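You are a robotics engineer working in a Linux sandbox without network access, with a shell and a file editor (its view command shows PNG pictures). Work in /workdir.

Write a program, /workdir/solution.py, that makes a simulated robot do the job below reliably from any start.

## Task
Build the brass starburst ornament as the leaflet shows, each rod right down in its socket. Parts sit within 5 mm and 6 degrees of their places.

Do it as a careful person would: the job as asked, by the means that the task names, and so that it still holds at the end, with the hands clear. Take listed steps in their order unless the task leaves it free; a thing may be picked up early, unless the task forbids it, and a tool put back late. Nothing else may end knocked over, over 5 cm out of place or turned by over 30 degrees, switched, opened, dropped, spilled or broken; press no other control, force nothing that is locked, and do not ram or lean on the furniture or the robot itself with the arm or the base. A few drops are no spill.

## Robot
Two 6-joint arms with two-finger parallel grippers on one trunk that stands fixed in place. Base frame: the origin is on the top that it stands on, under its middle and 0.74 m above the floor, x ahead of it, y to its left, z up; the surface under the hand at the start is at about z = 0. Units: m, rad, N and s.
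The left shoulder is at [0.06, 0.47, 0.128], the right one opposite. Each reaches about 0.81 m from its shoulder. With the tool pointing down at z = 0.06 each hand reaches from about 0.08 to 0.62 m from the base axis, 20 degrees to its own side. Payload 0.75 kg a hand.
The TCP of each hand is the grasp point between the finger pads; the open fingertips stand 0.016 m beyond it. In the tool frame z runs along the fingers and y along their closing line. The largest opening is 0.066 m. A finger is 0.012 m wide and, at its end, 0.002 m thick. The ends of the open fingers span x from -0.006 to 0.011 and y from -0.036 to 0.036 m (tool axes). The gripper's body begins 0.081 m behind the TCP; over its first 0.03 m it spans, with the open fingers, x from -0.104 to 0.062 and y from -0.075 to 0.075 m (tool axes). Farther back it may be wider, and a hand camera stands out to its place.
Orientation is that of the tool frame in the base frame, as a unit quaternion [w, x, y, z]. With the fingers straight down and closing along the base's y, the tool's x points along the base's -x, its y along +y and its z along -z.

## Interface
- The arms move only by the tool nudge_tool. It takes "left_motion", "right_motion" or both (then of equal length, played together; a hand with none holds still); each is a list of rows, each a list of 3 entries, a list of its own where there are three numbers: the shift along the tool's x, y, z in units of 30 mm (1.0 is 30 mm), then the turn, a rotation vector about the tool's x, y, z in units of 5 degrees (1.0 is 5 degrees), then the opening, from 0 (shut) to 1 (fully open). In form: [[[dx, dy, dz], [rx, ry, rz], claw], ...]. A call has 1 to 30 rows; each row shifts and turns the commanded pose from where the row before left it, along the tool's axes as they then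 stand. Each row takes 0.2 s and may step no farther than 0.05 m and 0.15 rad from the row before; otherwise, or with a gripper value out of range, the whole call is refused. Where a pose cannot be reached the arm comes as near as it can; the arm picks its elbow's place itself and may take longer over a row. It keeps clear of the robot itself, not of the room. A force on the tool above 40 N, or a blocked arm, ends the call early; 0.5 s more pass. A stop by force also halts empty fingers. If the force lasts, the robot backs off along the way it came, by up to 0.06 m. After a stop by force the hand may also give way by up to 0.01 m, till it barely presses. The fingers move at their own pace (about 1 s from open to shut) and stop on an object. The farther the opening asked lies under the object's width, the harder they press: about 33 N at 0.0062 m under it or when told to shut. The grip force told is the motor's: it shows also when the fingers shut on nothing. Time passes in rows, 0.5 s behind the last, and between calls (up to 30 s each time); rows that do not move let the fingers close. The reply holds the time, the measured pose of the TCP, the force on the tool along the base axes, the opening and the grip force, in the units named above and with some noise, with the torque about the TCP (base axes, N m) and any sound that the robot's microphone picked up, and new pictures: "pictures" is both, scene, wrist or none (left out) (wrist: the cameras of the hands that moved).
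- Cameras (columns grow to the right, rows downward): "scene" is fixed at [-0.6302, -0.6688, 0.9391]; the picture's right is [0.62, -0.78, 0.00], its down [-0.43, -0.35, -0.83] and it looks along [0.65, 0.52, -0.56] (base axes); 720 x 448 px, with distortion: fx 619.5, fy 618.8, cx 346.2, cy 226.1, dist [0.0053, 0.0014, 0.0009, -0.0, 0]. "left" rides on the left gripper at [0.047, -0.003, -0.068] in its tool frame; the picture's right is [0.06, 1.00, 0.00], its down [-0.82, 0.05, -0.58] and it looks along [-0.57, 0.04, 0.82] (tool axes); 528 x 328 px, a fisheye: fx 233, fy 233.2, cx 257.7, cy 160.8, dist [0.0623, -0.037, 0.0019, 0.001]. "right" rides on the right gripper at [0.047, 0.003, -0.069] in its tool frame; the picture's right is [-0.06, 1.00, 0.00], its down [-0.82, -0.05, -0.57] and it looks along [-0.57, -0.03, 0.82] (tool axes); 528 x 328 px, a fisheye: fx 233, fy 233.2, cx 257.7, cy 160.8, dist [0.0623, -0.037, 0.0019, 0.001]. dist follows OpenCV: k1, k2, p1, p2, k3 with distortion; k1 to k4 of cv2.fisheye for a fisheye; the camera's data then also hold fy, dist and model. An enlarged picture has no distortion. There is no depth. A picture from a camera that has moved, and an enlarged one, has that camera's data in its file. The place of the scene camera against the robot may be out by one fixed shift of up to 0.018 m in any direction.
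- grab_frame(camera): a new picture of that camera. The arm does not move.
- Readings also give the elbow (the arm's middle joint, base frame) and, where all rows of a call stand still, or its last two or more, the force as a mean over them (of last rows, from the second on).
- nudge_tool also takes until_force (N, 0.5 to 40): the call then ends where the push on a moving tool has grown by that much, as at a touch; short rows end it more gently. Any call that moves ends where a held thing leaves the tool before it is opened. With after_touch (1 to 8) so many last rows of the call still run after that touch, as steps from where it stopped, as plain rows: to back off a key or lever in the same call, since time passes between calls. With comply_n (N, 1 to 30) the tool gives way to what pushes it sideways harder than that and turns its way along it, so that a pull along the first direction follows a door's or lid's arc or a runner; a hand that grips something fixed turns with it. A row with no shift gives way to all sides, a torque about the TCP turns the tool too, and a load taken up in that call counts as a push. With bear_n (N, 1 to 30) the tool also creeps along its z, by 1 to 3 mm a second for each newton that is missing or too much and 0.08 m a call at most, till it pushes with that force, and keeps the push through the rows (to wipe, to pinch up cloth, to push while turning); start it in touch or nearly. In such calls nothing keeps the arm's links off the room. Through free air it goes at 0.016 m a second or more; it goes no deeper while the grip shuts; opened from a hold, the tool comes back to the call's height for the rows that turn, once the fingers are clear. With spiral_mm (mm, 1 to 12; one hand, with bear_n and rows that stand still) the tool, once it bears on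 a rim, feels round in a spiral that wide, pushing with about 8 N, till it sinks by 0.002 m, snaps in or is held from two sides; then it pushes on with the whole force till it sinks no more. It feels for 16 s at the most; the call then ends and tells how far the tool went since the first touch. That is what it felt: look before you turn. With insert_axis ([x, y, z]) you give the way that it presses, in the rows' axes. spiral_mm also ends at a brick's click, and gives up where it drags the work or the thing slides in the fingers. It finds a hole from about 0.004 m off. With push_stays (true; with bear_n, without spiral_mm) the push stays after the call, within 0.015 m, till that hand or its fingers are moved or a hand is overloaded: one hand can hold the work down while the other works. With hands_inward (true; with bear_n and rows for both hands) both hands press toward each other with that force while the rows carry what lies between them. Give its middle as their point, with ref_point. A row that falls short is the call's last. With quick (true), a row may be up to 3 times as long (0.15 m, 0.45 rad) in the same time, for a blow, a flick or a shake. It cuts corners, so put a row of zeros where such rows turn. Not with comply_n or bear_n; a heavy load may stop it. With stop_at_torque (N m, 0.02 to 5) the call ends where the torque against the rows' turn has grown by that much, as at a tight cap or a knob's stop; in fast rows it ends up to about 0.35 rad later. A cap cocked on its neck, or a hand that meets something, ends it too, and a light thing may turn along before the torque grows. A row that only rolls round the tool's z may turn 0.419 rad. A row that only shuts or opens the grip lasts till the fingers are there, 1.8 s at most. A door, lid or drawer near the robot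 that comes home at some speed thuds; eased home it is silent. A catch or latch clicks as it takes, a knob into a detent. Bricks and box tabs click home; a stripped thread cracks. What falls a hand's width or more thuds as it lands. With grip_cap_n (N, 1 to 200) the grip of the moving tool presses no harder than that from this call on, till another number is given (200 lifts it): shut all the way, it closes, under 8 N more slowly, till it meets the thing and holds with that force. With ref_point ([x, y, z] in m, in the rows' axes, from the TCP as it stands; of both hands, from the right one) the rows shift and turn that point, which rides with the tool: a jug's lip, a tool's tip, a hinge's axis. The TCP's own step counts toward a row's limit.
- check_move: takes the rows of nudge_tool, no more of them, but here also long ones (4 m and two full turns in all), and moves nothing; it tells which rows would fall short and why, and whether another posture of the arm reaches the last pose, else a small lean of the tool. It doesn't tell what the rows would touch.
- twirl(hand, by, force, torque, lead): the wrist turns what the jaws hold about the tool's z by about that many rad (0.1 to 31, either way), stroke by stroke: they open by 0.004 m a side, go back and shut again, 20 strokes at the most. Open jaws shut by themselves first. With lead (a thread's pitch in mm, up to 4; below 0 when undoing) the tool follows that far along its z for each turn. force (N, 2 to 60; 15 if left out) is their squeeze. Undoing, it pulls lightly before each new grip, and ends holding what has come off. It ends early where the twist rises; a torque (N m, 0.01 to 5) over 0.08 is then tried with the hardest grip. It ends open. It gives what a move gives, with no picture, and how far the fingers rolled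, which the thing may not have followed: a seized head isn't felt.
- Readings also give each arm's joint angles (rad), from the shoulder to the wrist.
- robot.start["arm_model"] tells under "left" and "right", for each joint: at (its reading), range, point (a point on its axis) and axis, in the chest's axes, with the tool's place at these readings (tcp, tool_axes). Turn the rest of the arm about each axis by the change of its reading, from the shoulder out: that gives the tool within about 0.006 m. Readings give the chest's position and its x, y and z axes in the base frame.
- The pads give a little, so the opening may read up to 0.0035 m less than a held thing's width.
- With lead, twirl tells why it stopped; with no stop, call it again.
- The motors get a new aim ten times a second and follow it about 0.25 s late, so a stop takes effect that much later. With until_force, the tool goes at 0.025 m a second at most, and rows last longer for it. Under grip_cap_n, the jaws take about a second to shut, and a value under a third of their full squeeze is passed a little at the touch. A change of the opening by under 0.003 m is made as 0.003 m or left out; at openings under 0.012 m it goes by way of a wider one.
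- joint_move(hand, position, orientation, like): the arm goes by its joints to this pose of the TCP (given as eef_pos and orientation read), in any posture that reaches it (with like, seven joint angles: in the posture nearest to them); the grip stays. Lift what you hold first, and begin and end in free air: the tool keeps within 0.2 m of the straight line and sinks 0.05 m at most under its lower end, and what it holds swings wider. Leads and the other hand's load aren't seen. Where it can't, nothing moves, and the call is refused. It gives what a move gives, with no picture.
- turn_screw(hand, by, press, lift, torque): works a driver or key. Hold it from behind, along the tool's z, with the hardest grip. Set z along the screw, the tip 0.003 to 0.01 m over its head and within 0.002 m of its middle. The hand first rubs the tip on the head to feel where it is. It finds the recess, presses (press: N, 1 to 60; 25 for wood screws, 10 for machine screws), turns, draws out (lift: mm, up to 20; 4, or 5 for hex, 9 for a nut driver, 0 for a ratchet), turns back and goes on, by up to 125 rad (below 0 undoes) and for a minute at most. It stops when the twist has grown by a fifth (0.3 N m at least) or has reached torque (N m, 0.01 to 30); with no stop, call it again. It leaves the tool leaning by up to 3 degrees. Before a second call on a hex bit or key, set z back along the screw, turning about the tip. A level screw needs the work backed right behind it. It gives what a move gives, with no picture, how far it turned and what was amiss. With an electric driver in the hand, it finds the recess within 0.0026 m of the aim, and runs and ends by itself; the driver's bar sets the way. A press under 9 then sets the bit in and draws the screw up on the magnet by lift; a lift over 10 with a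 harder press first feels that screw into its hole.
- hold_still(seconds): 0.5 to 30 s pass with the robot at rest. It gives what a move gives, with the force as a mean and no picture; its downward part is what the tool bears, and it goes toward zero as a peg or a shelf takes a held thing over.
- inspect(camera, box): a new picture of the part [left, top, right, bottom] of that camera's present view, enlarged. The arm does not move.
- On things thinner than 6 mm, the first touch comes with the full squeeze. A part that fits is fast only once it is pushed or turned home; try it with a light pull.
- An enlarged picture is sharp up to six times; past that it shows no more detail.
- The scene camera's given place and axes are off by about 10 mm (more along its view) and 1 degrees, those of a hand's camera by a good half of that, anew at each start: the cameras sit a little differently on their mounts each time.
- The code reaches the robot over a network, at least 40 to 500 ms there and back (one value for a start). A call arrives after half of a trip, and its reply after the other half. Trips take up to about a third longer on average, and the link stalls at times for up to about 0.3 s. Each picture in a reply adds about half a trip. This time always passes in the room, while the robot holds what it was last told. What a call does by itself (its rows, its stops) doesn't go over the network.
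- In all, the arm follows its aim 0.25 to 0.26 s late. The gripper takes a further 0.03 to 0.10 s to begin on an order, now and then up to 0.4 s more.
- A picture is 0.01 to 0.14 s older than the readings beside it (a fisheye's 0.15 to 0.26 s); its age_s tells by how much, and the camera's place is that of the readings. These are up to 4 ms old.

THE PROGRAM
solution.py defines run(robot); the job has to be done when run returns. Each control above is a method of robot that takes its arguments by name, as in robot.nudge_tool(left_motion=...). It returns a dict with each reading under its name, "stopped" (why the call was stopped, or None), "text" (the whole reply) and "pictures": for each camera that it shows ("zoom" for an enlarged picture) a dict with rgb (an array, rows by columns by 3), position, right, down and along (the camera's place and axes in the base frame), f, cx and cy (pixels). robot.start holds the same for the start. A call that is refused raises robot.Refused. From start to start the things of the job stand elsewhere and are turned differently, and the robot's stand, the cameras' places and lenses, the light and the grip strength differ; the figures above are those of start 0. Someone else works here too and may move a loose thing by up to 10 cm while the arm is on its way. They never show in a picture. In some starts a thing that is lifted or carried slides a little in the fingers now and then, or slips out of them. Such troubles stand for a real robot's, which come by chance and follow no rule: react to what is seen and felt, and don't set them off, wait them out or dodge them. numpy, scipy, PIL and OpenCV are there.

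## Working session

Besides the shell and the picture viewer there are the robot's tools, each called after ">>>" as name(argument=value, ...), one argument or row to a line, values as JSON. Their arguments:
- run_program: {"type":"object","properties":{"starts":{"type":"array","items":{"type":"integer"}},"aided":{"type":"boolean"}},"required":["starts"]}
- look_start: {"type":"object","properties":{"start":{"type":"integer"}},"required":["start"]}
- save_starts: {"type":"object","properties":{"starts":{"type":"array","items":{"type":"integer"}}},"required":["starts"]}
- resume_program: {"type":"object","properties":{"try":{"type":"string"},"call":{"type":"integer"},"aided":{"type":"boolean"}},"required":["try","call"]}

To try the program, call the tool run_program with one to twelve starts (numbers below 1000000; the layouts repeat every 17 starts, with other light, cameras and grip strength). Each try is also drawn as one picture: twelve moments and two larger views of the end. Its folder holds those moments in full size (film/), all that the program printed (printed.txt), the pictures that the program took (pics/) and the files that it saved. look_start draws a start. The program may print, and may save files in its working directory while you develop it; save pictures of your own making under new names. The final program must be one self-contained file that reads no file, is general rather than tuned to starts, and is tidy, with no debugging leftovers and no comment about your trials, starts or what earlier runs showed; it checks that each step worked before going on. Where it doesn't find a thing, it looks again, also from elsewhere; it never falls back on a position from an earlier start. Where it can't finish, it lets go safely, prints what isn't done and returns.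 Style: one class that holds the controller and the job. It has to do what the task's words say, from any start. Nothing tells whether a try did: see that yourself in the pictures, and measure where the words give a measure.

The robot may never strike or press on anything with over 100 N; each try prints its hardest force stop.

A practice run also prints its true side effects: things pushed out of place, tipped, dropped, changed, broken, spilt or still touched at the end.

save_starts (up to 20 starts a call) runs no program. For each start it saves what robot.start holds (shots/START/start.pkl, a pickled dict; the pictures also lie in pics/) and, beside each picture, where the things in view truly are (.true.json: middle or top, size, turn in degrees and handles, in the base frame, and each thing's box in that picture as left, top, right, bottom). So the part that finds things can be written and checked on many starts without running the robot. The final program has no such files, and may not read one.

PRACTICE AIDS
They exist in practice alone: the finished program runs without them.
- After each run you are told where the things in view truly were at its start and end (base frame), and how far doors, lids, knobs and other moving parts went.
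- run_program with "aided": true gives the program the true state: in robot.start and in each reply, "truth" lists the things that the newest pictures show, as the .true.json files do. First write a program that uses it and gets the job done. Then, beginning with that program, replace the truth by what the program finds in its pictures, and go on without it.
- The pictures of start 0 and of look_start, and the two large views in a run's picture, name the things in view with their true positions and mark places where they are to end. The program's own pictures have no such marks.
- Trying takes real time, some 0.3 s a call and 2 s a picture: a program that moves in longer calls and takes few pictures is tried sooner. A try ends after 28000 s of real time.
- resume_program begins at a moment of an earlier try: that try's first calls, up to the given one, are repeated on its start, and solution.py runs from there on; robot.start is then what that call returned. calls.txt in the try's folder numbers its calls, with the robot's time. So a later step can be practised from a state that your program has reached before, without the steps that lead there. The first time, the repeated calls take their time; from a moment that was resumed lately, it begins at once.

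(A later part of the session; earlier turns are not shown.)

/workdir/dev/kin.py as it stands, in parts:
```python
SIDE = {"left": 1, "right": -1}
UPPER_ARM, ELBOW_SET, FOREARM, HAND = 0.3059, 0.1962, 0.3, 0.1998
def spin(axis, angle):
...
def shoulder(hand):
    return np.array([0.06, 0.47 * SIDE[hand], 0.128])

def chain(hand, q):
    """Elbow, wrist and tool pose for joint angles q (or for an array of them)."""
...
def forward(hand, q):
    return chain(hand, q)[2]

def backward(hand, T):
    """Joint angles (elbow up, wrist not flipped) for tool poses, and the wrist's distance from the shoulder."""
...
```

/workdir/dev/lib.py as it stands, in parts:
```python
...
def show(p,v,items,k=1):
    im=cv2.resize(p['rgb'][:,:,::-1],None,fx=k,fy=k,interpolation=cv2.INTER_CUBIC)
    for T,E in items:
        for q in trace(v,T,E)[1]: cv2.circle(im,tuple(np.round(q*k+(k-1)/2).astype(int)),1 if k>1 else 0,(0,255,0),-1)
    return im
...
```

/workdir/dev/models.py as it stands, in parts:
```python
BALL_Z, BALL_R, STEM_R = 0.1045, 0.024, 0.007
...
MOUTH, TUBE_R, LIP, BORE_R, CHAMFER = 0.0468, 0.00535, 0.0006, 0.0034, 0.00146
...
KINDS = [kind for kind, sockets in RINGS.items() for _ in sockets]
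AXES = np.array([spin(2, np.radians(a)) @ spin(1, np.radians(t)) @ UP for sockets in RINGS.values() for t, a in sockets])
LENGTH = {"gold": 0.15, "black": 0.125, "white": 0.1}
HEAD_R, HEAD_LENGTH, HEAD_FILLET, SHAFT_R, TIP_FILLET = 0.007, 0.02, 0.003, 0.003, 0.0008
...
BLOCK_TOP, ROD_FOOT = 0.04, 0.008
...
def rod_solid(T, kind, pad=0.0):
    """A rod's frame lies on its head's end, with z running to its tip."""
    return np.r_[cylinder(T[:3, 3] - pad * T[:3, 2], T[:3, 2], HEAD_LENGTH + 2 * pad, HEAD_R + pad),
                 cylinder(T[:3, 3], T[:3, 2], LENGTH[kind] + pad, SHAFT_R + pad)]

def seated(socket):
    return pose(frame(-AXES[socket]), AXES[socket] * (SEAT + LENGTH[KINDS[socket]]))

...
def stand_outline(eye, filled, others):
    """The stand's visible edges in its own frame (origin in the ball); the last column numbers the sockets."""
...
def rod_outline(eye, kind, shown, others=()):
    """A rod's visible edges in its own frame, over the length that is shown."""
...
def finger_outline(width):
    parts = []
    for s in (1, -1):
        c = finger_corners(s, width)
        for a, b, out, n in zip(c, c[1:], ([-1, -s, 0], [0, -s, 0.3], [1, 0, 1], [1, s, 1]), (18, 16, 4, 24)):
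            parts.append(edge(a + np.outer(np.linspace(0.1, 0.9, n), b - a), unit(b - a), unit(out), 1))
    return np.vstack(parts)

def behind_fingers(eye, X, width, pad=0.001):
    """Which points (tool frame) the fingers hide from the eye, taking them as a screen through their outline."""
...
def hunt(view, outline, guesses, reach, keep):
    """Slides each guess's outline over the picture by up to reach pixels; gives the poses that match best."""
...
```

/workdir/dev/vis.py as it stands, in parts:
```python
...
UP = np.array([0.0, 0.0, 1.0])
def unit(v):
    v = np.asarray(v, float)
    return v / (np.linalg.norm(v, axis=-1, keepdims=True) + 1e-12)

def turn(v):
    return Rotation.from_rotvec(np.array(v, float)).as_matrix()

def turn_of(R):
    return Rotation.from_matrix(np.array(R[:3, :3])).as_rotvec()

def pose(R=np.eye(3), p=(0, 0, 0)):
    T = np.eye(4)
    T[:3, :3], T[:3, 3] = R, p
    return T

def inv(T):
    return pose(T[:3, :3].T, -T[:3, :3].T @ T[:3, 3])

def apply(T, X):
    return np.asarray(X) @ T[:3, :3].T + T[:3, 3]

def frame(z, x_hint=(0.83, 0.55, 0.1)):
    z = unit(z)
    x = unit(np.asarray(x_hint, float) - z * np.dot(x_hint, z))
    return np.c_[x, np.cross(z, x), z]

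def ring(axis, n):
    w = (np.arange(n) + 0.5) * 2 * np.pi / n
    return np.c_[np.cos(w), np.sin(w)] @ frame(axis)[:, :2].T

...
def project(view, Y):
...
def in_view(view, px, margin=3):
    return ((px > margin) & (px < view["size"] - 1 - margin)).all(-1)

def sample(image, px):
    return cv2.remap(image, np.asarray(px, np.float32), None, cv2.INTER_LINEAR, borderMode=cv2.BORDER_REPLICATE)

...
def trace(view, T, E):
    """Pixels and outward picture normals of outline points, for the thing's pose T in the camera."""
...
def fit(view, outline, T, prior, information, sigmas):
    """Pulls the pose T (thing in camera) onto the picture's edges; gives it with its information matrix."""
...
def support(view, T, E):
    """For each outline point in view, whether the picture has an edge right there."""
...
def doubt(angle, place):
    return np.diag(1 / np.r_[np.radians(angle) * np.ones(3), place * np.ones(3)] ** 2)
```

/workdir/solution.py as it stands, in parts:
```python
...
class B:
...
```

View /workdir/dev/v.png

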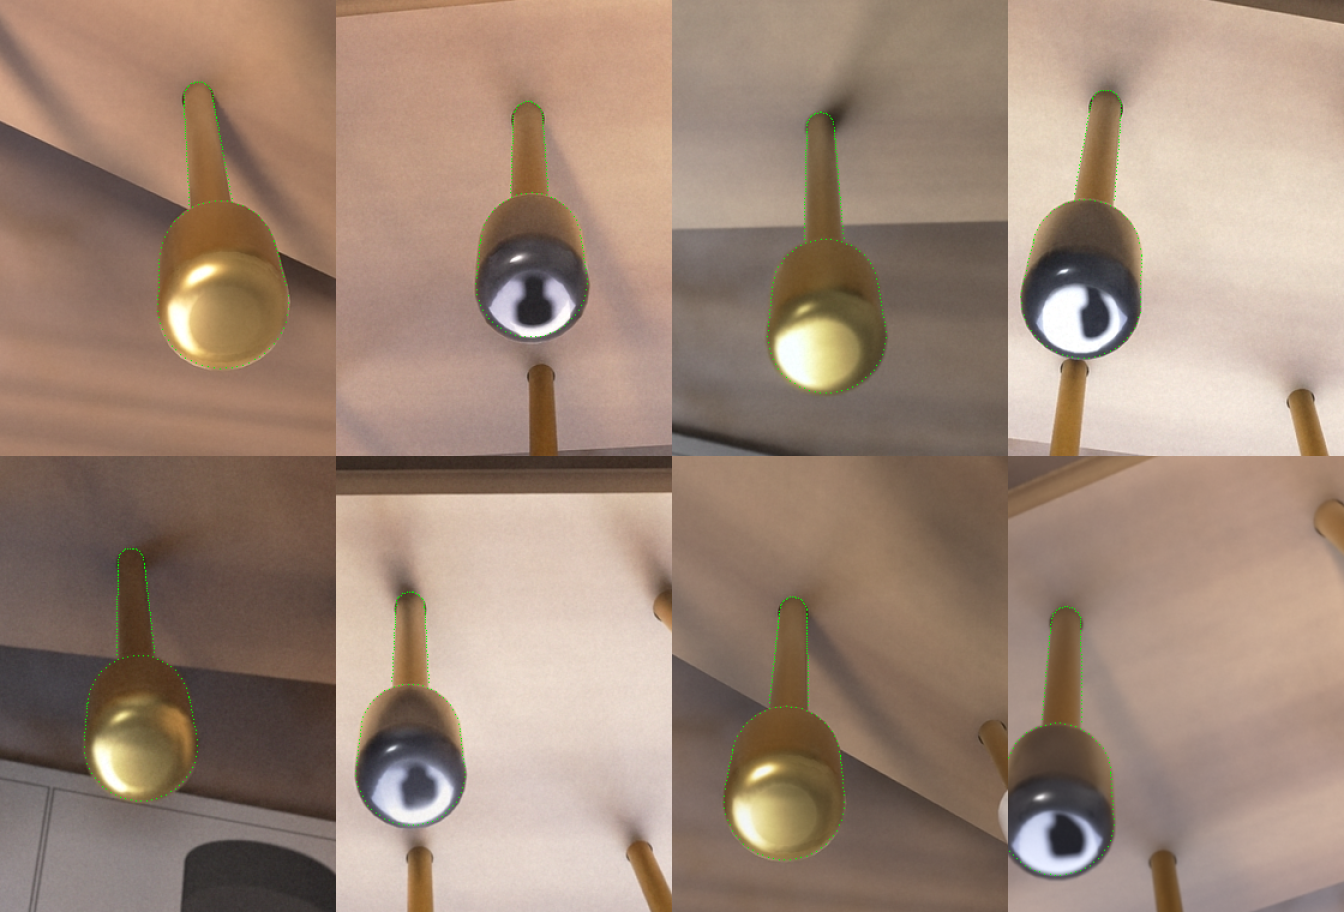

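```bash
cd /workdir/dev; cat > plan.py <<'E'

JOINT_LOW = np.array([-3.0, -1.7, 0.3, -2.6, 0.25, -2.95])
JOINT_HIGH = np.array([3.0, 1.18, 3.0, 2.6, 2.16, 2.95])
FULL_SPAN = 0.601
FULL_OPENING, NEAR_OPENING = 0.066, 0.032
GRIP_POINT = np.array([0.003, 0.0, 0.004])
LEAFLET_SIZE = np.array([0.42, 0.325])
LEAFLET_LEAN = np.radians(54.5)

def capsule(a, b, radius):
    return np.r_[a, b, radius][None]

def rod_capsules(T, kind):
    return np.r_[capsule(apply(T, UP * 0.005), apply(T, UP * (HEAD_LENGTH - 0.005)), HEAD_R + 0.0005),
                 capsule(T[:3, 3], apply(T, UP * LENGTH[kind]), SHAFT_R)]

MAST = np.r_[capsule([0, 0, 0], [0, 0, 0.06], 0.052), capsule([0.005, 0, 0.08], [-0.18, 0, 0.59], 0.024),
             capsule([-0.16, 0, 0.66], [-0.08, 0, 0.68], 0.09)]
BODY = np.array([[x, y, -0.101, 0.022] for x in (-0.025, 0.01, 0.043) for y in (-0.056, -0.028, 0, 0.028, 0.056)]
                + [[x, y, z, 0.024] for x in (-0.055, -0.088) for y in (-0.012, 0.012) for z in (-0.104, -0.135)]
                + [[0.047, 0, -0.072, 0.016], [0, 0, -0.135, 0.04], [0, 0, -0.17, 0.04], [0, 0, -0.205, 0.045]])
FINGER = np.array([[0.004, 0.002, 0.011, 0.007], [0.003, 0.004, 0.0, 0.01], [0.003, 0.007, -0.015, 0.014],
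                   [0.003, 0.012, -0.035, 0.019], [0.003, 0.018, -0.058, 0.025]])

def hand_spheres(width):
    return np.vstack([BODY] + [(FINGER + [0, width / 2, 0, 0]) * [1, s, 1, 1] for s in (1, -1)])

def rod_spheres(T, kind):
    stations = np.linspace(HEAD_LENGTH, LENGTH[kind] - SHAFT_R, 14)
    return np.c_[apply(T, np.outer(stations, UP)), np.full(len(stations), SHAFT_R + 0.0005)]

def gaps(centres, radii, capsules):
    """Smallest gap between each sphere and the capsules."""
    A, D = capsules[:, :3], capsules[:, 3:6] - capsules[:, :3]
    square = (D * D).sum(1) + 1e-12
    along = centres @ D.T - (A * D).sum(1)
    t = np.clip(along / square, 0, 1)
    apart = (centres * centres).sum(-1)[..., None] - 2 * centres @ A.T + (A * A).sum(1) - 2 * t * along + t * t * square
    return (np.sqrt(np.maximum(apart, 0)) - capsules[:, 6]).min(-1) - radii

def grip_of(slant):
    """A rod's pose in the tool when its head is held with the shaft slanting to the camera's side."""
    R = spin(1, slant)
    return pose(R, GRIP_POINT - R[:, 2] * HEAD_LENGTH / 2)

def shifted(T, offset):
    T = T.copy()
    T[..., :3, 3] += offset
    return T

def between(A, B, step=0.01):
    w = turn_of(inv(A) @ B)
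    n = int(np.ceil(max(np.linalg.norm(B[:3, 3] - A[:3, 3]) / step, np.linalg.norm(w) / (4 * step), 1)))
    return np.array([pose(A[:3, :3] @ turn(w * t), A[:3, 3] * (1 - t) + B[:3, 3] * t) for t in np.arange(1, n + 1) / n])

def top_view(view, camera, xs, ys, height):
    """The picture's log colours laid out on a level grid at this height, and where the grid is in view."""
    X = np.stack([*np.meshgrid(xs, ys, indexing="ij"), np.full((len(xs), len(ys)), height)], -1)
    Y = apply(inv(camera), X)
    px = project(view, Y)
    return sample(view["log"], px), in_view(view, px) & (Y[..., 2] > 0.5 * np.linalg.norm(Y, axis=-1))

def peaks(score, spacing, count):
    top = (score >= cv2.dilate(score, np.ones((spacing, spacing), np.uint8))) & (score > 0)
    return np.argwhere(top)[np.argsort(-score[top])][:count]
E
cat > ctl.py <<'E'


class Trouble(Exception):
    """A step did not work out."""


class Starburst:
    """Drives both arms and builds the ornament."""

    BAND = np.array([4.4, 7.5, 7.5, 2.0, 1.6, 4.2]) * 1e-3

    def __init__(self, robot):
        self.robot = robot
        self.q, self.width, self.force = {}, {}, {}
        self.read(robot.start)
        self.command = {hand: forward(hand, self.q[hand]) for hand in SIDE}
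        self.trim = {hand: np.zeros(6) for hand in SIDE}
        self.claw = {hand: FULL_OPENING for hand in SIDE}
        self.lens = {hand: view_of(robot.start["pictures"][hand]) for hand in SIDE}
        self.mount = {hand: inv(self.command[hand]) @ self.place_of(robot.start["pictures"][hand]) for hand in SIDE}
        # Per arm: joint offsets, base shift and camera twist; then the stand's x, y and turn.
        spread = np.r_[0.025, 0.025, 0.025, 0.04, 0.04, 0.04, [0.002] * 3, [0.007] * 3]
        self.state = np.zeros(27)
        self.covariance = np.diag(np.r_[spread, spread, 1, 1, 1] ** 2)
        self.stand_known = False
        self.leaflet = None
        self.stock = {hand: [] for hand in SIDE}
        self.held = {hand: None for hand in SIDE}
        self.filled = set()
        self.random = np.random.default_rng(0)

    # Readings and the model of the arms

    def read(self, reply):
        for hand in SIDE:
            q = np.delete(np.asarray(reply[hand + "_joint angles"], float), 2)
            place = forward(hand, q)[:3, 3]
            J = (forward(hand, q + 1e-5 * np.eye(6))[:, :3, 3] - place).T / 1e-5
            self.q[hand] = q + J.T @ np.linalg.solve(J @ J.T + 0.05 * np.eye(3), reply[hand + "_eef_pos"] - place)
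            self.width[hand] = reply[hand + "_grip_width"]
            self.force[hand] = np.array(reply[hand + "_force"])
        return reply

    @staticmethod
    def place_of(picture):
        axes = Rotation.from_matrix(np.c_[picture["right"], picture["down"], picture["along"]])
        return pose(axes.as_matrix(), picture["position"])

    def errors(self, hand, state=None):
        x = (self.state if state is None else state)[:24].reshape(2, 12)[list(SIDE).index(hand)]
        return x[:6], x[6:9], pose(turn(x[9:]))

    def tool(self, hand, q=None, state=None):
        offsets, shift, twist = self.errors(hand, state)
        return shifted(forward(hand, (self.q[hand] if q is None else q) + offsets) @ twist, shift)

    def joints(self, hand, T):
        """Readings that put the tool at these poses, and how much reach is to spare (below 0: out of reach)."""
        offsets, shift, twist = self.errors(hand)
        q, span = backward(hand, shifted(T, -shift) @ inv(twist))
        q = q - offsets
        slack = np.minimum(q - JOINT_LOW, JOINT_HIGH - q).min(-1)
        return q, np.minimum(FULL_SPAN - span, 0.1 * slack)

    def camera(self, hand, state=None):
        return self.tool(hand, state=state) @ self.mount[hand]

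    def stand(self, state=None):
        x, y, yaw = (self.state if state is None else state)[24:]
        return pose(spin(2, yaw), [x, y, BALL_Z])

    def learn(self, hand, seen, information):
        """Refines the arm's errors and the stand's place from one sight of the stand (an iterated Kalman step)."""
        def miss(state):
            T = inv(self.camera(hand, state)) @ self.stand(state)
            return np.r_[turn_of(seen[:3, :3] @ T[:3, :3].T), seen[:3, 3] - T[:3, 3]]

        noise = 4 * np.linalg.inv(information) + np.linalg.inv(doubt(0.3, 0.0007))
        x = self.state
        for _ in range(3):
            r = miss(x)
            J = np.array([(r - miss(x + 1e-6 * e)) / 1e-6 for e in np.eye(len(x))]).T
            gain = self.covariance @ J.T @ np.linalg.inv(J @ self.covariance @ J.T + noise)
            x = self.state + gain @ (r + J @ (x - self.state))
        self.state = x
        self.covariance = self.covariance - gain @ J @ self.covariance
        self.covariance = (self.covariance + self.covariance.T) / 2

    # Moving

    def play(self, hand, poses, **options):
        """Sends the commanded poses as rows. Tells whether they ran to their end."""
        rows, ends, last = [], [], self.command[hand]
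        for goal in poses:
            for T in between(last, goal, 0.033):
                step = inv(last) @ T
                rows.append([(step[:3, 3] / 0.03).tolist(), (np.degrees(turn_of(step)) / 5).tolist(),
                             self.claw[hand] / FULL_OPENING])
                ends.append(T)
                last = T
        for i in range(0, len(rows), 30):
            reply = self.read(self.robot.nudge_tool(**{hand + "_motion": rows[i:i + 30]}, **options))
            if reply["stopped"]:
                self.stopped = reply["stopped"]
                self.command[hand] = forward(hand, self.q[hand])
                return False
            self.command[hand] = ends[min(i + 30, len(rows)) - 1]
        return True

    def sag(self, hand, q):
        _, wrist, T = chain(hand, q)
        lever = np.linalg.norm((wrist + 0.08 * T[..., :3, 2] - shoulder(hand))[..., :2], axis=-1)
        return np.array([0, 0.0, -0.009, 0, -0.0015, 0]) + np.multiply.outer(lever, [0, -0.04, 0, 0, 0, 0])

    def follow(self, hand, path, rest=0, **options):
        """Runs through joint readings, leading each joint by its sag and its friction."""
        path = np.atleast_2d(path)
        steps = np.diff(np.vstack([self.q[hand], path]), axis=0)
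        lead, aims = np.zeros(6), []
        for q, step in zip(path, steps):
            lead = np.clip(lead + step / 0.002, -1, 1)
            aims.append(q + self.sag(hand, q) + self.trim[hand] + lead * self.BAND)
        return self.play(hand, forward(hand, np.array(aims + aims[-1:] * rest)), **options)

    def glide(self, hand, T, step=0.01, **options):
        """Moves the tool in a straight line."""
        return self.follow(hand, self.joints(hand, between(self.tool(hand), T, step))[0], **options)

    def settle(self, hand, T, point, within, axis=UP, tries=8):
        """Corrects until a point of the tool is this near its place across the axis. Gives what is left."""
        for i in range(tries + 1):
            now = self.tool(hand)
            off = apply(T, point) - apply(now, point)
            along = off @ T[:3, :3] @ axis
            across = np.sqrt(max(off @ off - along ** 2, 0))
            if i == tries or (across < within and abs(along) < 3 * within
                              and np.linalg.norm(turn_of(inv(now) @ T)) < 0.012):
                return across
            goal = self.joints(hand, T)[0]
            self.follow(hand, goal)
            self.trim[hand] = np.clip(self.trim[hand] + 0.5 * (goal - self.q[hand]), -0.012, 0.012)

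    def set_claw(self, hand, width, **options):
        self.claw[hand] = width
        self.play(hand, [self.command[hand]] * 3, **options)

    # Keeping clear

    def obstacles(self, hand, ignore=()):
        other = "left" if hand == "right" else "right"
        elbow, wrist, T = chain(other, self.q[other])
        parts = [MAST, capsule(elbow, wrist, 0.05), capsule(wrist, apply(T, -0.06 * UP), 0.06)]
        parts += [capsule(apply(T, p), apply(T, -0.11 * UP), 0.045)
                  for p in ([0, 0.06, -0.08], [0, -0.06, -0.08], [-0.08, 0, -0.12], [0, 0, -0.02])]
        parts += [capsule(shoulder(h) - 0.1 * UP, shoulder(h), 0.1) for h in SIDE]
        if self.stand_known:
            S = self.stand()
            parts += [capsule(S[:3, 3], apply(S, a * (MOUTH - TUBE_R)), TUBE_R + 0.001) for a in AXES]
            parts += [capsule(S[:3, 3], S[:3, 3] - 0.05 * UP, BALL_R)]
            parts += [capsule(apply(S, 0.036 * u - 0.08 * UP), apply(S, -0.036 * u - 0.08 * UP), 0.03) for u in ring(UP, 12)[:6]]
            parts += [rod_capsules(S @ seated(i), KINDS[i]) for i in self.filled if i not in ignore]
        parts += [rod_capsules(T, kind) for rods in self.stock.values() for kind, T in rods
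                  if not any(T is skipped for skipped in ignore)]
        return np.vstack(parts)

    def clearance(self, hand, q, spheres, obstacles, floor=BLOCK_TOP):
        """Smallest gap to the surroundings for each posture, with these spheres riding on the tool."""
        offsets, shift, _ = self.errors(hand)
        elbow, wrist, _ = chain(hand, q + offsets)
        T = self.tool(hand, q)
        t = np.linspace(0, 0.85, 6)[:, None]
        centres = np.concatenate([spheres[:, :3] @ np.swapaxes(T[..., :3, :3], -1, -2) + T[..., None, :3, 3],
                                  elbow[..., None, :] * (1 - t) + wrist[..., None, :] * t + shift], -2)
        radii = np.r_[spheres[:, 3], [0.04] * 6]
        gap = np.minimum(gaps(centres, radii, obstacles), centres[..., 2] - radii - floor)
        if self.leaflet is not None:
            half = np.r_[LEAFLET_SIZE / 2, 0.1]
            out = abs(apply(inv(self.leaflet), centres) - [0, half[1], -half[2]]) - half
            board = np.linalg.norm(np.maximum(out, 0), axis=-1) + np.minimum(out.max(-1), 0)
            gap = np.minimum(gap, board - radii - 0.01)
        return gap.min(-1)

    def load(self, hand):
        spheres = hand_spheres(max(self.width[hand], self.claw[hand]))
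        return np.vstack([spheres, rod_spheres(*self.held[hand])]) if self.held[hand] else spheres

    def travel(self, hand, T, floor=BLOCK_TOP):
        """Goes to a tool pose by the shortest way found that keeps clear of everything known."""
        start, (goal, spare) = self.q[hand], self.joints(hand, T)
        if spare < -0.004:
            raise Trouble("a pose is out of reach")
        spheres, obstacles = self.load(hand), self.obstacles(hand)
        weights = np.array([0.5, 0.5, 0.4, 0.2, 0.3, 0.12])
        ends = self.clearance(hand, np.array([start, goal]), spheres, obstacles, floor)

        def leg(a, b, step):
            n = int(np.ceil(np.linalg.norm((b - a) * weights) / step + 1e-6))
            return a + np.outer(np.arange(1, n + 1) / n, b - a)

        def route(corners, step):
            return np.vstack([leg(a, b, step) for a, b in zip(corners, corners[1:])])

        def shortfall(corners):
            path = route(corners, 0.01)
            wanted = np.minimum(*[np.minimum(end - 0.002 + 0.25 * np.linalg.norm((path - q) * weights, axis=1), 0.03)
                                  for q, end in zip((start, goal), ends)])
            return max((wanted - self.clearance(hand, path, spheres, obstacles, floor)).max(), 0), len(path) * 0.01

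        best = None
        for attempt in range(300):
            corners = [start, goal]
            if attempt:
                lifts = [shifted(P, self.random.uniform(0, 0.12) * unit(
                    UP * self.random.uniform() - P[:3, 2] * self.random.uniform() + 0.3 * self.random.normal(size=3)))
                         for P in (self.tool(hand), T)]
                vias, room = self.joints(hand, np.array(lifts))
                vias = list(vias[room > 0])
                if attempt > 60 and attempt % 2:
                    middle = (start + goal) / 2 + self.random.normal(size=6) * 0.2 + [0, -0.15, 0, 0, 0, 0]
                    vias.insert(int(room[0] > 0), np.clip(middle, JOINT_LOW, JOINT_HIGH))
                corners = [start, *vias, goal]
            short, length = shortfall(corners)
            if best is None or 30 * short + length < best[0]:
                best = 30 * short + length, short, corners
            if best[1] == 0 and (attempt == 0 or attempt >= 25):
                break
        if best[1] > 0.02:
            raise Trouble("found no clear way")
        if not self.follow(hand, route(best[2], 0.025), rest=1):
            raise Trouble("the arm was stopped on its way: " + self.stopped)

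    def home(self, hand):
        return pose(frame([-0.2, 0, -1], [-1, 0, 0]), [0.27, 0.32 * SIDE[hand], 0.31])

    # Seeing

    def glance(self, camera):
        picture = self.robot.grab_frame(camera=camera)["pictures"][camera]
        return view_of(picture), self.camera(camera) if camera in SIDE else self.place_of(picture)

    def zoom(self, hand, points, margin):
        """An enlarged picture that holds these points (base frame), as far as the hand's camera sees them."""
        lens = self.lens[hand]
        px = np.clip(project(lens, apply(inv(self.camera(hand)), points)), 0, lens["size"])
        half = min(max(np.ptp(px, axis=0).max() / 2 + margin, 38), lens["size"][1] / 2)
        middle = np.clip((px.min(0) + px.max(0)) / 2, half, lens["size"] - half)
        box = [float(v) for v in np.r_[middle - half, middle + half]]
        return view_of(self.robot.inspect(camera=hand, box=box)["pictures"]["zoom"])

    def unhidden(self, hand, T, E):
        """The outline points (of a thing at T in the camera) that the hand's fingers leave in sight."""
        mount = self.mount[hand]
        return E[~behind_fingers(mount[:3, 3], apply(mount @ T, E[:, :3]), self.width[hand])]

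    def calibrate_camera(self, hand):
        """Finds where the camera truly sits from how it sees the fingertips."""
        given, best = inv(self.mount[hand]), (0, None)
        for width in (0.05, 0.033, 0.06, 0.04):
            self.set_claw(hand, width)
            E = finger_outline(self.width[hand])
            view = self.zoom(hand, apply(self.tool(hand), E[:, :3]), 15)
            guesses = [shifted(given, UP * d) for d in np.arange(-0.03, 0.031, 0.003)]
            for T in hunt(view, lambda T: E, guesses, 110, 4):
                T, _ = fit(view, lambda T: E, T, given, doubt(0.4, 0.008), (5, 4, 3, 2, 2, 1.5, 1.5))
                best = max(best, (support(view, T, E).mean(), T), key=lambda b: b[0])
            if best[0] > 0.9:
                break
        if best[0] < 0.6:
            raise Trouble(f"could not see the {hand} fingertips")
        self.mount[hand] = inv(best[1])
        self.note("mount", hand, best[0], self.mount[hand][:3, 3] * 1000)

    def stand_edges(self, hand, filled):
        """The stand's outline for a pose in this hand's camera, less what rods and fingers hide."""
        def outline(T):
            others = [rod_solid(seated(i), KINDS[i], 0.0008) for i in filled]
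            if self.held[hand]:
                grip, kind = self.held[hand]
                others.append(rod_solid(inv(self.mount[hand] @ T) @ grip, kind, 0.0008))
            return self.unhidden(hand, T, stand_outline(inv(T)[:3, 3], filled, others))
        return outline

    def zoom_on_hub(self, hand, S, margin=6):
        points = apply(S, np.vstack([AXES * (MOUTH + 0.005), -BALL_R * UP]))
        return self.zoom(hand, points, margin)

    def match_stand(self, hand, view, guesses, reach, information):
        """The best fit of the stand near these guesses (base frame): its support, pose in the camera, information."""
        outline = self.stand_edges(hand, self.filled)

        def crown(T):
            E = outline(T)
            return E[(E[:, 10] >= 0) & (np.linalg.norm(E[:, :3], axis=1) > 0.036)]

        guesses = [inv(self.camera(hand)) @ S for S in guesses]
        results = []
        for T in hunt(view, crown, guesses, reach, 3) if reach else guesses:
            start = T
            if reach:
                T, _ = fit(view, crown, T, start, information, (4, 3))
            T, H = fit(view, outline, T, start, information, (5, 4, 3, 2.5, 2, 1.5, 1.5, 1.5))
            seen = support(view, T, outline(T))
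            results.append((seen.sum() / max(len(seen), 100), T, H))
            if results[-1][0] > 0.68:
                break
        return max(results, key=lambda r: r[0])

    def see_stand(self, hand, view=None):
        """Measures the stand from where the hand is; None where it is not about where it was."""
        S = self.stand()
        view = view or self.zoom_on_hub(hand, S)
        score, T, H = self.match_stand(hand, view, [S], 0, doubt(1, 0.003))
        if score < 0.62:
            eye = self.camera(hand)[:3, 3]
            guesses = [shifted(S @ pose(spin(2, a)), k * (S[:3, 3] - eye)) for k in (-0.05, 0, 0.05) for a in (-0.07, 0, 0.07)]
            score, T, H = max((score, T, H), self.match_stand(hand, view, guesses, 110, doubt(3, 0.012)), key=lambda r: r[0])
        seen = self.camera(hand) @ T
        self.note("stand", hand, score, (seen[:3, 3] - S[:3, 3]) * 1000, np.degrees(turn_of(seen @ inv(S))), view=view, items=[(T, self.stand_edges(hand, self.filled)(T))])
        if score < 0.5:
            return None
        self.learn(hand, T, H)
        return self.camera(hand) @ T

    def lookouts(self, hand, target, distance, tilts, spheres=None):
        """Reachable, clear tool poses that point at the target from this far, roomiest first."""
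        poses = []
        for tilt in np.radians(tilts):
            for azimuth in np.arange(12 if tilt else 1) * np.pi / 6:
                d = spin(2, azimuth) @ spin(1, tilt) @ UP
                poses += [pose(frame(-d, [-1, 0.01, 0]) @ spin(2, roll), target + d * distance) for roll in np.arange(8) * np.pi / 4]
        poses = np.array(poses)
        q, spare = self.joints(hand, poses)
        gap = self.clearance(hand, q, self.load(hand), self.obstacles(hand))
        good = (spare > 0.004) & (gap > 0.025)
        cost = np.linalg.norm((q - self.q[hand]) * [1, 1, 1, 0.5, 0.5, 0.3], axis=1) - 10 * np.minimum(gap, 0.06)
        return poses[good][np.argsort(cost[good])]

    def stand_candidates(self):
        """Places where the three cameras see a brass-coloured lump at the hub's height."""
        xs, ys = np.arange(-0.05, 0.6, 0.004), np.arange(-0.4, 0.4, 0.004)
        total = 0
        for camera in ("scene", *SIDE):
            colours, valid = top_view(*self.glance(camera), xs, ys, BALL_Z + 0.015)
            yellow = colours[..., 1] - colours[..., 2]
            yellow = np.where(valid, np.clip(yellow - np.median(yellow[valid]) - 0.12, 0, 0.4), 0).astype(np.float32)
            total = total + cv2.GaussianBlur(yellow, (0, 0), 5) - cv2.GaussianBlur(yellow, (0, 0), 14)
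        return [np.array([xs[i], ys[j], BALL_Z]) for i, j in peaks(np.float32(total), 21, 3)]

    def find_stand(self, hand):
        """Searches the table for the stand and measures it afresh."""
        self.stand_known = False
        for place in self.stand_candidates():
            self.note("candidate", place)
            for T in self.lookouts(hand, place, 0.2, (0, 15, 30))[:1]:
                self.travel(hand, T)
                view = self.zoom_on_hub(hand, pose(p=place), 30)
                eye = self.camera(hand)[:3, 3]
                guesses = [pose(spin(2, a), place + k * (place - eye)) for k in (-0.04, 0.04) for a in np.radians(np.arange(0, 60, 6))]
                score, T, H = self.match_stand(hand, view, guesses, 170, doubt(4, 0.015))
                self.note("first", score, view=view, items=[(T, self.stand_edges(hand, self.filled)(T))])
                if score > 0.55:
                    S = self.camera(hand) @ T
                    self.state[24:] = S[0, 3], S[1, 3], np.arctan2(S[1, 0], S[0, 0])
                    self.covariance[24:], self.covariance[:, 24:] = 0, 0
                    self.covariance[24:, 24:] = np.diag([0.05, 0.05, 0.3]) ** 2
                    self.learn(hand, T, H)
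                    self.stand_known = True
                    return
        raise Trouble("could not find the stand")

    def calibrate_arm(self, hand):
        """Looks at the stand from several unlike postures, so that the arm's errors show."""
        visited = []
        for tilts in ((15, 30), (40,), (40,), (25, 40)):
            poses = self.lookouts(hand, self.stand()[:3, 3], 0.18, tilts)
            poses = poses[poses[:, 0, 3] - HAND * poses[:, 0, 2] < self.state[24] + 0.12]
            if not len(poses):
                continue
            q = self.joints(hand, poses)[0]
            novelty = np.min([np.linalg.norm((q - v) * [2, 2, 1, 1, 1, 0.4], axis=1) for v in visited], 0) if visited else [0]
            self.travel(hand, poses[np.argmax(novelty)])
            self.see_stand(hand, self.zoom_on_hub(hand, self.stand(), 10 if visited else 25))
            visited.append(self.q[hand])

    def fit_rod(self, hand, view, kind, shown, guess, information, reach=0, others=()):
        """Fits a rod near a guess (pose in the camera): the fit's support and the pose."""
        def outline(T):
            solids = [np.c_[apply(inv(T), c[:, :3]), c[:, 3:6] @ T[:3, :3], c[:, 6:]] for c in others]
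            return self.unhidden(hand, T, rod_outline(inv(T)[:3, 3], kind, shown, solids))

        starts = [guess]
        if reach:
            starts = hunt(view, outline, [shifted(guess, k * guess[:3, 3]) for k in (-0.05, 0, 0.05)], reach, 2)
        results = []
        for T in starts:
            T, _ = fit(view, outline, T, pose(guess[:3, :3], T[:3, 3]), information, (4, 3, 2.5, 2, 1.5, 1.5))
            seen = support(view, T, outline(T))
            results.append((seen.sum() / max(len(seen), 40), T))
        score, T = max(results, key=lambda r: r[0])
        self.last_rod = (T, outline(T))
        return score, T

    @staticmethod
    def standing(kind, x, y):
        return pose(frame(-UP), [x, y, ROD_FOOT + LENGTH[kind]])

    def head_kind(self, view, T, radius=0.0058):
        """Tells a rod's kind from its head's colours against what lies round it (T: its pose in the camera)."""
        centre = apply(T, UP * 0.005)
        disc = np.vstack([ring(centre, 24) * r for r in np.linspace(0.3, 1, 5) * radius])
        head = sample(view["log"], project(view, centre + disc)[None])[0]
        around = np.median(sample(view["log"], project(view, centre + ring(centre, 48) * 0.016)[None])[0], 0)
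        yellow = np.median(head[:, 1] - head[:, 2]) - (around[1] - around[2])
        dark = np.percentile(head[:, 1], 15) - around[1]
        self.last_colour = yellow, dark
        return "gold" if yellow > 0.12 else "black" if dark < -0.2 else "white"

    def spot_rods(self, hand, view):
        """The upright rods that this picture shows."""
        camera = self.camera(hand)
        small = cv2.resize(view["log"], None, fx=0.25, fy=0.25, interpolation=cv2.INTER_AREA)
        ground = np.dstack([cv2.medianBlur(np.uint8(np.clip(small[..., c] * 36, 0, 255)), 25) for c in range(3)]) / 36
        odd = view["log"] - cv2.resize(ground, tuple(view["size"]))
        odd = np.float32(np.minimum(0.5 * abs(odd.mean(2)) + 2 * np.ptp(odd, axis=2), 0.8))
        size = view["f"] * HEAD_R / (camera[2, 3] - 0.125)
        blobs = cv2.GaussianBlur(odd, (0, 0), 0.6 * size) - cv2.GaussianBlur(odd, (0, 0), 1.6 * size) - 0.03
        rods = []
        for row, column in peaks(blobs, int(2 * size) | 1, 30):
            ray = camera[:3, :3] @ [(column - view["cx"]) / view["f"], (row - view["cy"]) / view["f"], 1]
            fits = []
            for kind, length in LENGTH.items():
                x, y, _ = camera[:3, 3] + ray * (ROD_FOOT + length - 0.008 - camera[2, 3]) / min(ray[2], -0.1)
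                guess = inv(camera) @ self.standing(kind, x, y)
                score, T = self.fit_rod(hand, view, kind, length + ROD_FOOT - BLOCK_TOP, guess, doubt(0.7, 0.003), 12)
                if self.head_kind(view, T) == kind and abs((camera @ T)[2, 3] - ROD_FOOT - length) < 0.011:
                    fits.append((score, kind, camera @ T, self.last_rod, self.last_colour))
            rods += [max(fits, key=lambda f: f[0])] if fits else []
        found = []
        for score, kind, T, shown, colour in sorted(rods, key=lambda r: -r[0]):
            if score > 0.55 and all(np.linalg.norm(T[:2, 3] - other[:2, 3]) > 0.025 for _, other in found):
                found.append((kind, T))
        self.note("spot", hand, [(round(r[0], 2), r[1], np.round(r[2][:3, 3], 3).tolist(), np.round(r[4], 2).tolist()) for r in rods if r[0] > 0.4], view=view, items=[r[3] for r in rods if r[0] > 0.55])
        return found

    def survey_block(self, hand):
        self.travel(hand, self.home(hand))
        self.set_claw(hand, FULL_OPENING)
        middle = np.array([0.3, 0.33 * SIDE[hand], 0.1])
        view = self.zoom(hand, middle + np.array([[0.1, 0.13, 0], [-0.1, -0.13, 0]]), 10)
        self.stock[hand] = self.spot_rods(hand, view)

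    def note(self, *words, view=None, items=()):
        pass

    # Taking a rod

    def pick(self, hand, kind, rod, slant, like):
        grip = grip_of(slant)
        rolls = np.array([pose(spin(2, a)) for a in np.arange(24) * np.pi / 12])
        grasps = rod @ rolls @ inv(grip)
        obstacles, spheres = self.obstacles(hand, [rod]), hand_spheres(NEAR_OPENING)
        stages = np.array([grasps, grasps @ pose(p=-0.045 * UP), shifted(grasps, 0.06 * UP)])
        q, spare = self.joints(hand, stages)
        gap = self.clearance(hand, q, spheres, obstacles).min(0)
        cost = np.linalg.norm((q[0] - like) * [0, 0, 0, 1, 1, 0.5], axis=1) - 100 * np.minimum(gap, 0.03) + 10 * (spare.min(0) < 0.003)
        grasp = grasps[np.argmin(cost)]
        self.claw[hand] = NEAR_OPENING
        shown = LENGTH[kind] + ROD_FOOT - BLOCK_TOP
        self.travel(hand, grasp @ pose(p=-0.045 * UP))
        for back, reach in ((0.018, 90), (0, 30), (0, 0)):
            view = self.zoom(hand, apply(rod, np.outer([0, shown], UP)), 28)
            score, T = self.fit_rod(hand, view, kind, shown, inv(self.camera(hand)) @ rod, doubt(1.5, 0.005), reach)
            seen = self.camera(hand) @ T
            self.note("pick", score, (seen[:3, 3] - rod[:3, 3]) * 1000, np.degrees(seen[:2, 2]), view=view, items=[self.last_rod])
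            if score < 0.5:
                raise Trouble("lost sight of the rod")
            rod = seen
            grasp = pose(frame(rod[:3, 2], (grasp @ grip)[:3, 0]), rod[:3, 3]) @ inv(grip)
            goal = grasp @ pose(p=-back * UP)
            if reach:
                self.glide(hand, goal)
            self.note("left", self.settle(hand, goal, GRIP_POINT, 0.0007) * 1000)
        self.set_claw(hand, 0.0)
        self.held[hand] = inv(self.tool(hand)) @ rod, kind
        self.note("closed", self.width[hand], self.force[hand])
        self.see_held(hand)
        self.glide(hand, shifted(self.tool(hand), -0.05 * rod[:3, 2]), 0.005)
        self.note("lifted", self.width[hand], self.force[hand])
        self.see_held(hand)

    def see_held(self, hand, view=None, shown=None):
        grip, kind = self.held[hand]
        view = view or self.zoom(hand, apply(self.tool(hand) @ grip, np.outer([0, LENGTH[kind]], UP)), 24)
        score, T = self.fit_rod(hand, view, kind, shown or LENGTH[kind], inv(self.mount[hand]) @ grip, doubt(3, 0.002), 20)
        grip = self.mount[hand] @ T
        self.held[hand] = grip, kind
        self.note("held", score, apply(grip, UP * 0.01) * 1000, np.degrees(grip[:2, 2]), view=view, items=[self.last_rod])
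        return score
E
cat > hooks.py <<'E'

import pickle, time, traceback
np.set_printoptions(precision=2, suppress=True, linewidth=220)
_view_of = view_of
def view_of(picture):
    v = _view_of(picture); v['pic'] = picture; return v

class Dev(Starburst):
    def __init__(self, robot):
        self.log = []; self.n = 0; self.file = open('notes.txt', 'w'); self.t0 = time.time()
        super().__init__(robot)
    def read(self, reply):
        self.now = reply.get('time_s'); self.truth = reply.get('truth')
        if 'sound' in reply.get('text', '') or 'hear' in reply.get('text', ''): self.note('SOUND', [l for l in reply['text'].split('\n') if 'sound' in l or 'hear' in l])
        if reply.get('stopped'): self.note('STOPPED', reply['stopped'])
        return super().read(reply)
    def note(self, *words, view=None, items=()):
        tag = ''
        if view is not None:
            self.n += 1; tag = f'#{self.n}'
            im = np.ascontiguousarray(view['pic']['rgb'][:, :, ::-1]).copy()
            for T, E in items:
                if len(E):
                    for q in trace(view, T, E)[1]: cv2.circle(im, tuple(int(c) for c in np.round(np.clip(q, -9, 999))), 0, (0, 255, 0), -1)
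            cv2.putText(im, f'{tag} {words[0]}', (4, 16), 0, .55, (0, 0, 255), 1, 16)
            cv2.imwrite(f'o{self.n:03d}.jpg', im, [1, 93])
            self.log.append(dict(n=self.n, words=words, pic={k: (v if k != 'rgb' else cv2.imencode('.png', v)[1]) for k, v in view['pic'].items()}, items=[T for T, E in items], **self.snapshot()))
        print(f'{self.now:.0f}', tag, *[round(float(w), 4 if abs(w) < .1 else 2) if isinstance(w, (float, np.floating)) else w for w in words], file=self.file, flush=True)
    def snapshot(self):
        return pickle.loads(pickle.dumps({k: v for k, v in self.__dict__.items() if k in ('q', 'width', 'force', 'command', 'trim', 'claw', 'mount', 'state', 'covariance', 'stand_known', 'leaflet', 'stock', 'held', 'filled', 'loose')}))
    def save(self):
        pickle.dump(self.log, open('log.pkl', 'wb')); print('real', round(time.time() - self.t0), 'cpu', round(time.process_time()))

def run(robot):
    job = Dev(robot)
    try: experiment(job)
    except Exception: traceback.print_exc(); print(traceback.format_exc()[-600:])
    job.save()
E
cat > exp1.py <<'E'
def begin(s):
    for h in SIDE:
        T=s.home(h); q=Rotation.from_matrix(T[:3,:3]).as_quat()
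        s.read(s.robot.joint_move(hand=h,position=T[:3,3].tolist(),orientation=[q[3],*q[:3]],like=np.insert(backward(h,T)[0],2,0).tolist())); s.command[h]=T
    for h in SIDE: s.calibrate_camera(h)
def experiment(s):
    begin(s); s.find_stand('left'); s.calibrate_arm('left'); s.survey_block('left'); s.note('state',s.state*1000)
    h='right'; tr=[]
    for j in (0,1,2,4):
        q=backward(h,s.command[h])[0]
        for d in [1]*25+[-1]*30:
            q[j]+=d*.001; s.play(h,[forward(h,q)]); tr.append((q.copy(),s.q[h].copy()))
    pickle.dump(tr,open('steps.pkl','wb'))
    s.calibrate_arm('right'); s.survey_block('right')
    h='left'; kind,rod=[r for r in s.stock[h] if r[0]=='gold'][0]
    s.pick(h,kind,rod,0,s.q[h]); s.stock[h]=[r for r in s.stock[h] if r[0]!='gold']
    i=0; L=LENGTH[kind]
    def goal(S,gap,like):
        grip=s.held[h][0]; a=S[:3,:3]@AXES[i]
        return pose(frame(-a,(like@grip)[:3,0]),S[:3,3]+a*(MOUTH+gap+L))@inv(grip)
    s.travel(h,goal(s.stand(),.012,s.tool(h)))
    for gap in(.012,.004,.004,0,-.003,-.006,-.01,-.015,-.018,-.02,-.022,-.024,-.026,-.028,-.030,-.032,-.035):
        view=s.zoom_on_hub(h,s.stand()); S=s.see_stand(h,view)
        grip=s.held[h][0]; tip=apply(inv(S)@s.tool(h)@grip,UP*L); s.see_held(h,shown=L-max(MOUTH-tip[2],0)); grip=s.held[h][0]; R=inv(S)@s.tool(h)@grip
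        s.note('TIP',apply(R,UP*L)*1000,np.degrees(R[:2,2]),s.force[h])
        G=goal(S,gap,s.tool(h))
        if gap>0: s.note('left',s.settle(h,G,apply(grip,UP*L),.0004)*1000)
        else: s.glide(h,G,.002,rest=2)
    s.set_claw(h,NEAR_OPENING); s.held[h]=None; s.filled.add(0); s.glide(h,s.tool(h)@pose(p=-.04*UP)); s.see_stand(h)
E
cat > build.sh <<'E'
cd /workdir/dev; cat vis.py kin.py models.py plan.py ctl.py hooks.py $1 > ../solution.py; python3 -m py_compile ../solution.py
E
sh build.sh exp1.py
```

```text
(no output)
```

>>> run_program(
  starts=[9],
)

```text
start 9: the program ran to its end; ended at 57 s after 25 calls; force stops 0; side effects: none; picture: runs/007_start9/film.png
truly, at the start (base frame, m): starburst stand middle [0.199, 0.012, 0.076], turned 110.0 degrees; long gold-tipped rod middle [0.349, 0.365, 0.083], turned -88.0 degrees; black-tipped rod middle [0.286, 0.418, 0.071], turned -88.0 degrees; black-tipped rod middle [0.291, 0.306, 0.071], turned -88.0 degrees; black-tipped rod middle [0.353, 0.253, 0.071], turned -88.0 degrees; black-tipped rod middle [0.258, -0.297, 0.071], turned -103.0 degrees; black-tipped rod middle [0.329, -0.256, 0.071], turned -103.0 degrees; black-tipped rod middle [0.304, -0.365, 0.071], turned -103.0 degrees; short white-tipped rod middle [0.289, 0.362, 0.058], turned -88.0 degrees; short white-tipped rod middle [0.346, 0.421, 0.058], turned -88.0 degrees; short white-tipped rod middle [0.351, 0.309, 0.058], turned -88.0 degrees; short white-tipped rod middle [0.27, -0.243, 0.058], turned -103.0 degrees; short white-tipped rod middle [0.234, -0.407, 0.058], turned -103.0 degrees; short white-tipped rod middle [0.317, -0.31, 0.058], turned -103.0 degrees; oak rod block middle [0.32, 0.336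, 0.02], turned -88.0 degrees; oak rod block middle [0.281, -0.331, 0.02], turned -103.0 degrees
truly, at the end (base frame, m): starburst stand middle [0.199, 0.012, 0.076], turned 110.0 degrees; long gold-tipped rod middle [0.349, 0.365, 0.083], turned -88.0 degrees; black-tipped rod middle [0.286, 0.418, 0.071], turned -88.0 degrees; black-tipped rod middle [0.291, 0.306, 0.071], turned -88.0 degrees; black-tipped rod middle [0.353, 0.253, 0.071], turned -88.0 degrees; black-tipped rod middle [0.258, -0.297, 0.071], turned -103.0 degrees; black-tipped rod middle [0.329, -0.256, 0.071], turned -103.0 degrees; black-tipped rod middle [0.304, -0.365, 0.071], turned -103.0 degrees; short white-tipped rod middle [0.289, 0.362, 0.058], turned -88.0 degrees; short white-tipped rod middle [0.346, 0.421, 0.058], turned -88.0 degrees; short white-tipped rod middle [0.351, 0.309, 0.058], turned -88.0 degrees; short white-tipped rod middle [0.27, -0.243, 0.058], turned -103.0 degrees; short white-tipped rod middle [0.234, -0.407, 0.058], turned -103.0 degrees; short white-tipped rod middle [0.317, -0.31, 0.058], turned -103.0 degrees; oak rod block middle [0.281, -0.331, 0.02], turned -103.0 degrees; oak rod block middle [0.32, 0.336, 0.02], turned -88.0 degrees
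Traceback (most recent call last):
  File "solution.py", line 908, in run
    try: experiment(job)
         ~~~~~~~~~~^^^^^
  File "solution.py", line 917, in experiment
    begin(s); s.find_stand('left'); s.calibrate_arm('left'); s.survey_block('left'); s.note('state',s.state*1000)
                                                             ~~~~~~~~~~~~~~^^^^^^^^
  File "solution.py", line 824, in survey_block
    self.stock[hand] = self.spot_rods(hand, view)
                       ~~~~~~~~~~~~~~^^^^^^^^^^^^
  File "solution.py", line 808, in spot_rods
    score, T = self.fit_rod(hand, view, kind, length + ROD_FOOT - BLOCK_TOP, guess, doubt(0.7, 0.003), 12)
               ~~~~~~~~~~~~^^^^^^^^^^^^^^^^^^^^^^^^^^^^^^^^^^^^^^^^^^^^^^^^^^^^^^^^^^^^^^^^^^^^^^^^^^^^^^^
  File "solution.py", line 771, in fit_rod
    seen = support(view, T, outline(T))
  File "solution.py", line 144, in support
    e = contrast(view, px, n, E[:, 9], s)
  File "solution.py", line 105, in contrast
    g = sample(view["gx"], q) * n[:, None, :1] + sample(view["gy"], q) * n[:, None, 1:]
        ~~~~~~^^^^^^^^^^^^^^^
  File "solution.py", line 60, in sample
    return cv2.remap(image, np.asarray(px, np.float32), None, cv2.INTER_LINEAR, borderMode=cv2.BORDER_REPLICATE)
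           ~~~~~~~~~^^^^^^^^^^^^^^^^^^^^^^^^^^^^^^^^^^^^^^^^^^^^^^^^^^^^^^^^^^^^^^^^^^^^^^^^^^^^^^^^^^^^^^^^^^^^
cv2.error: OpenCV(4.12.0) /io/opencv/modules/imgproc/src/imgwarp.cpp:1703: error: (-215:Assertion failed) !_map1.empty() in function 'remap'

ast(view, px, n, E[:, 9], s)
  File "solution.py", line 105, in contrast
    g = sample(view["gx"], q) * n[:, None, :1] + sample(view["gy"], q) * n[:, None, 1:]
        ~~~~~~^^^^^^^^^^^^^^^
  File "solution.py", line 60, in sample
    return cv2.remap(image, np.asarray(px, np.float32), None, cv2.INTER_LINEAR, borderMode=cv2.BORDER_REPLICATE)
           ~~~~~~~~~^^^^^^^^^^^^^^^^^^^^^^^^^^^^^^^^^^^^^^^^^^^^^^^^^^^^^^^^^^^^^^^^^^^^^^^^^^^^^^^^^^^^^^^^^^^^
cv2.error: OpenCV(4.12.0) /io/opencv/modules/imgproc/src/imgwarp.cpp:1703: error: (-215:Assertion failed) !_map1.empty() in function 'remap'


real 35 cpu 2
```

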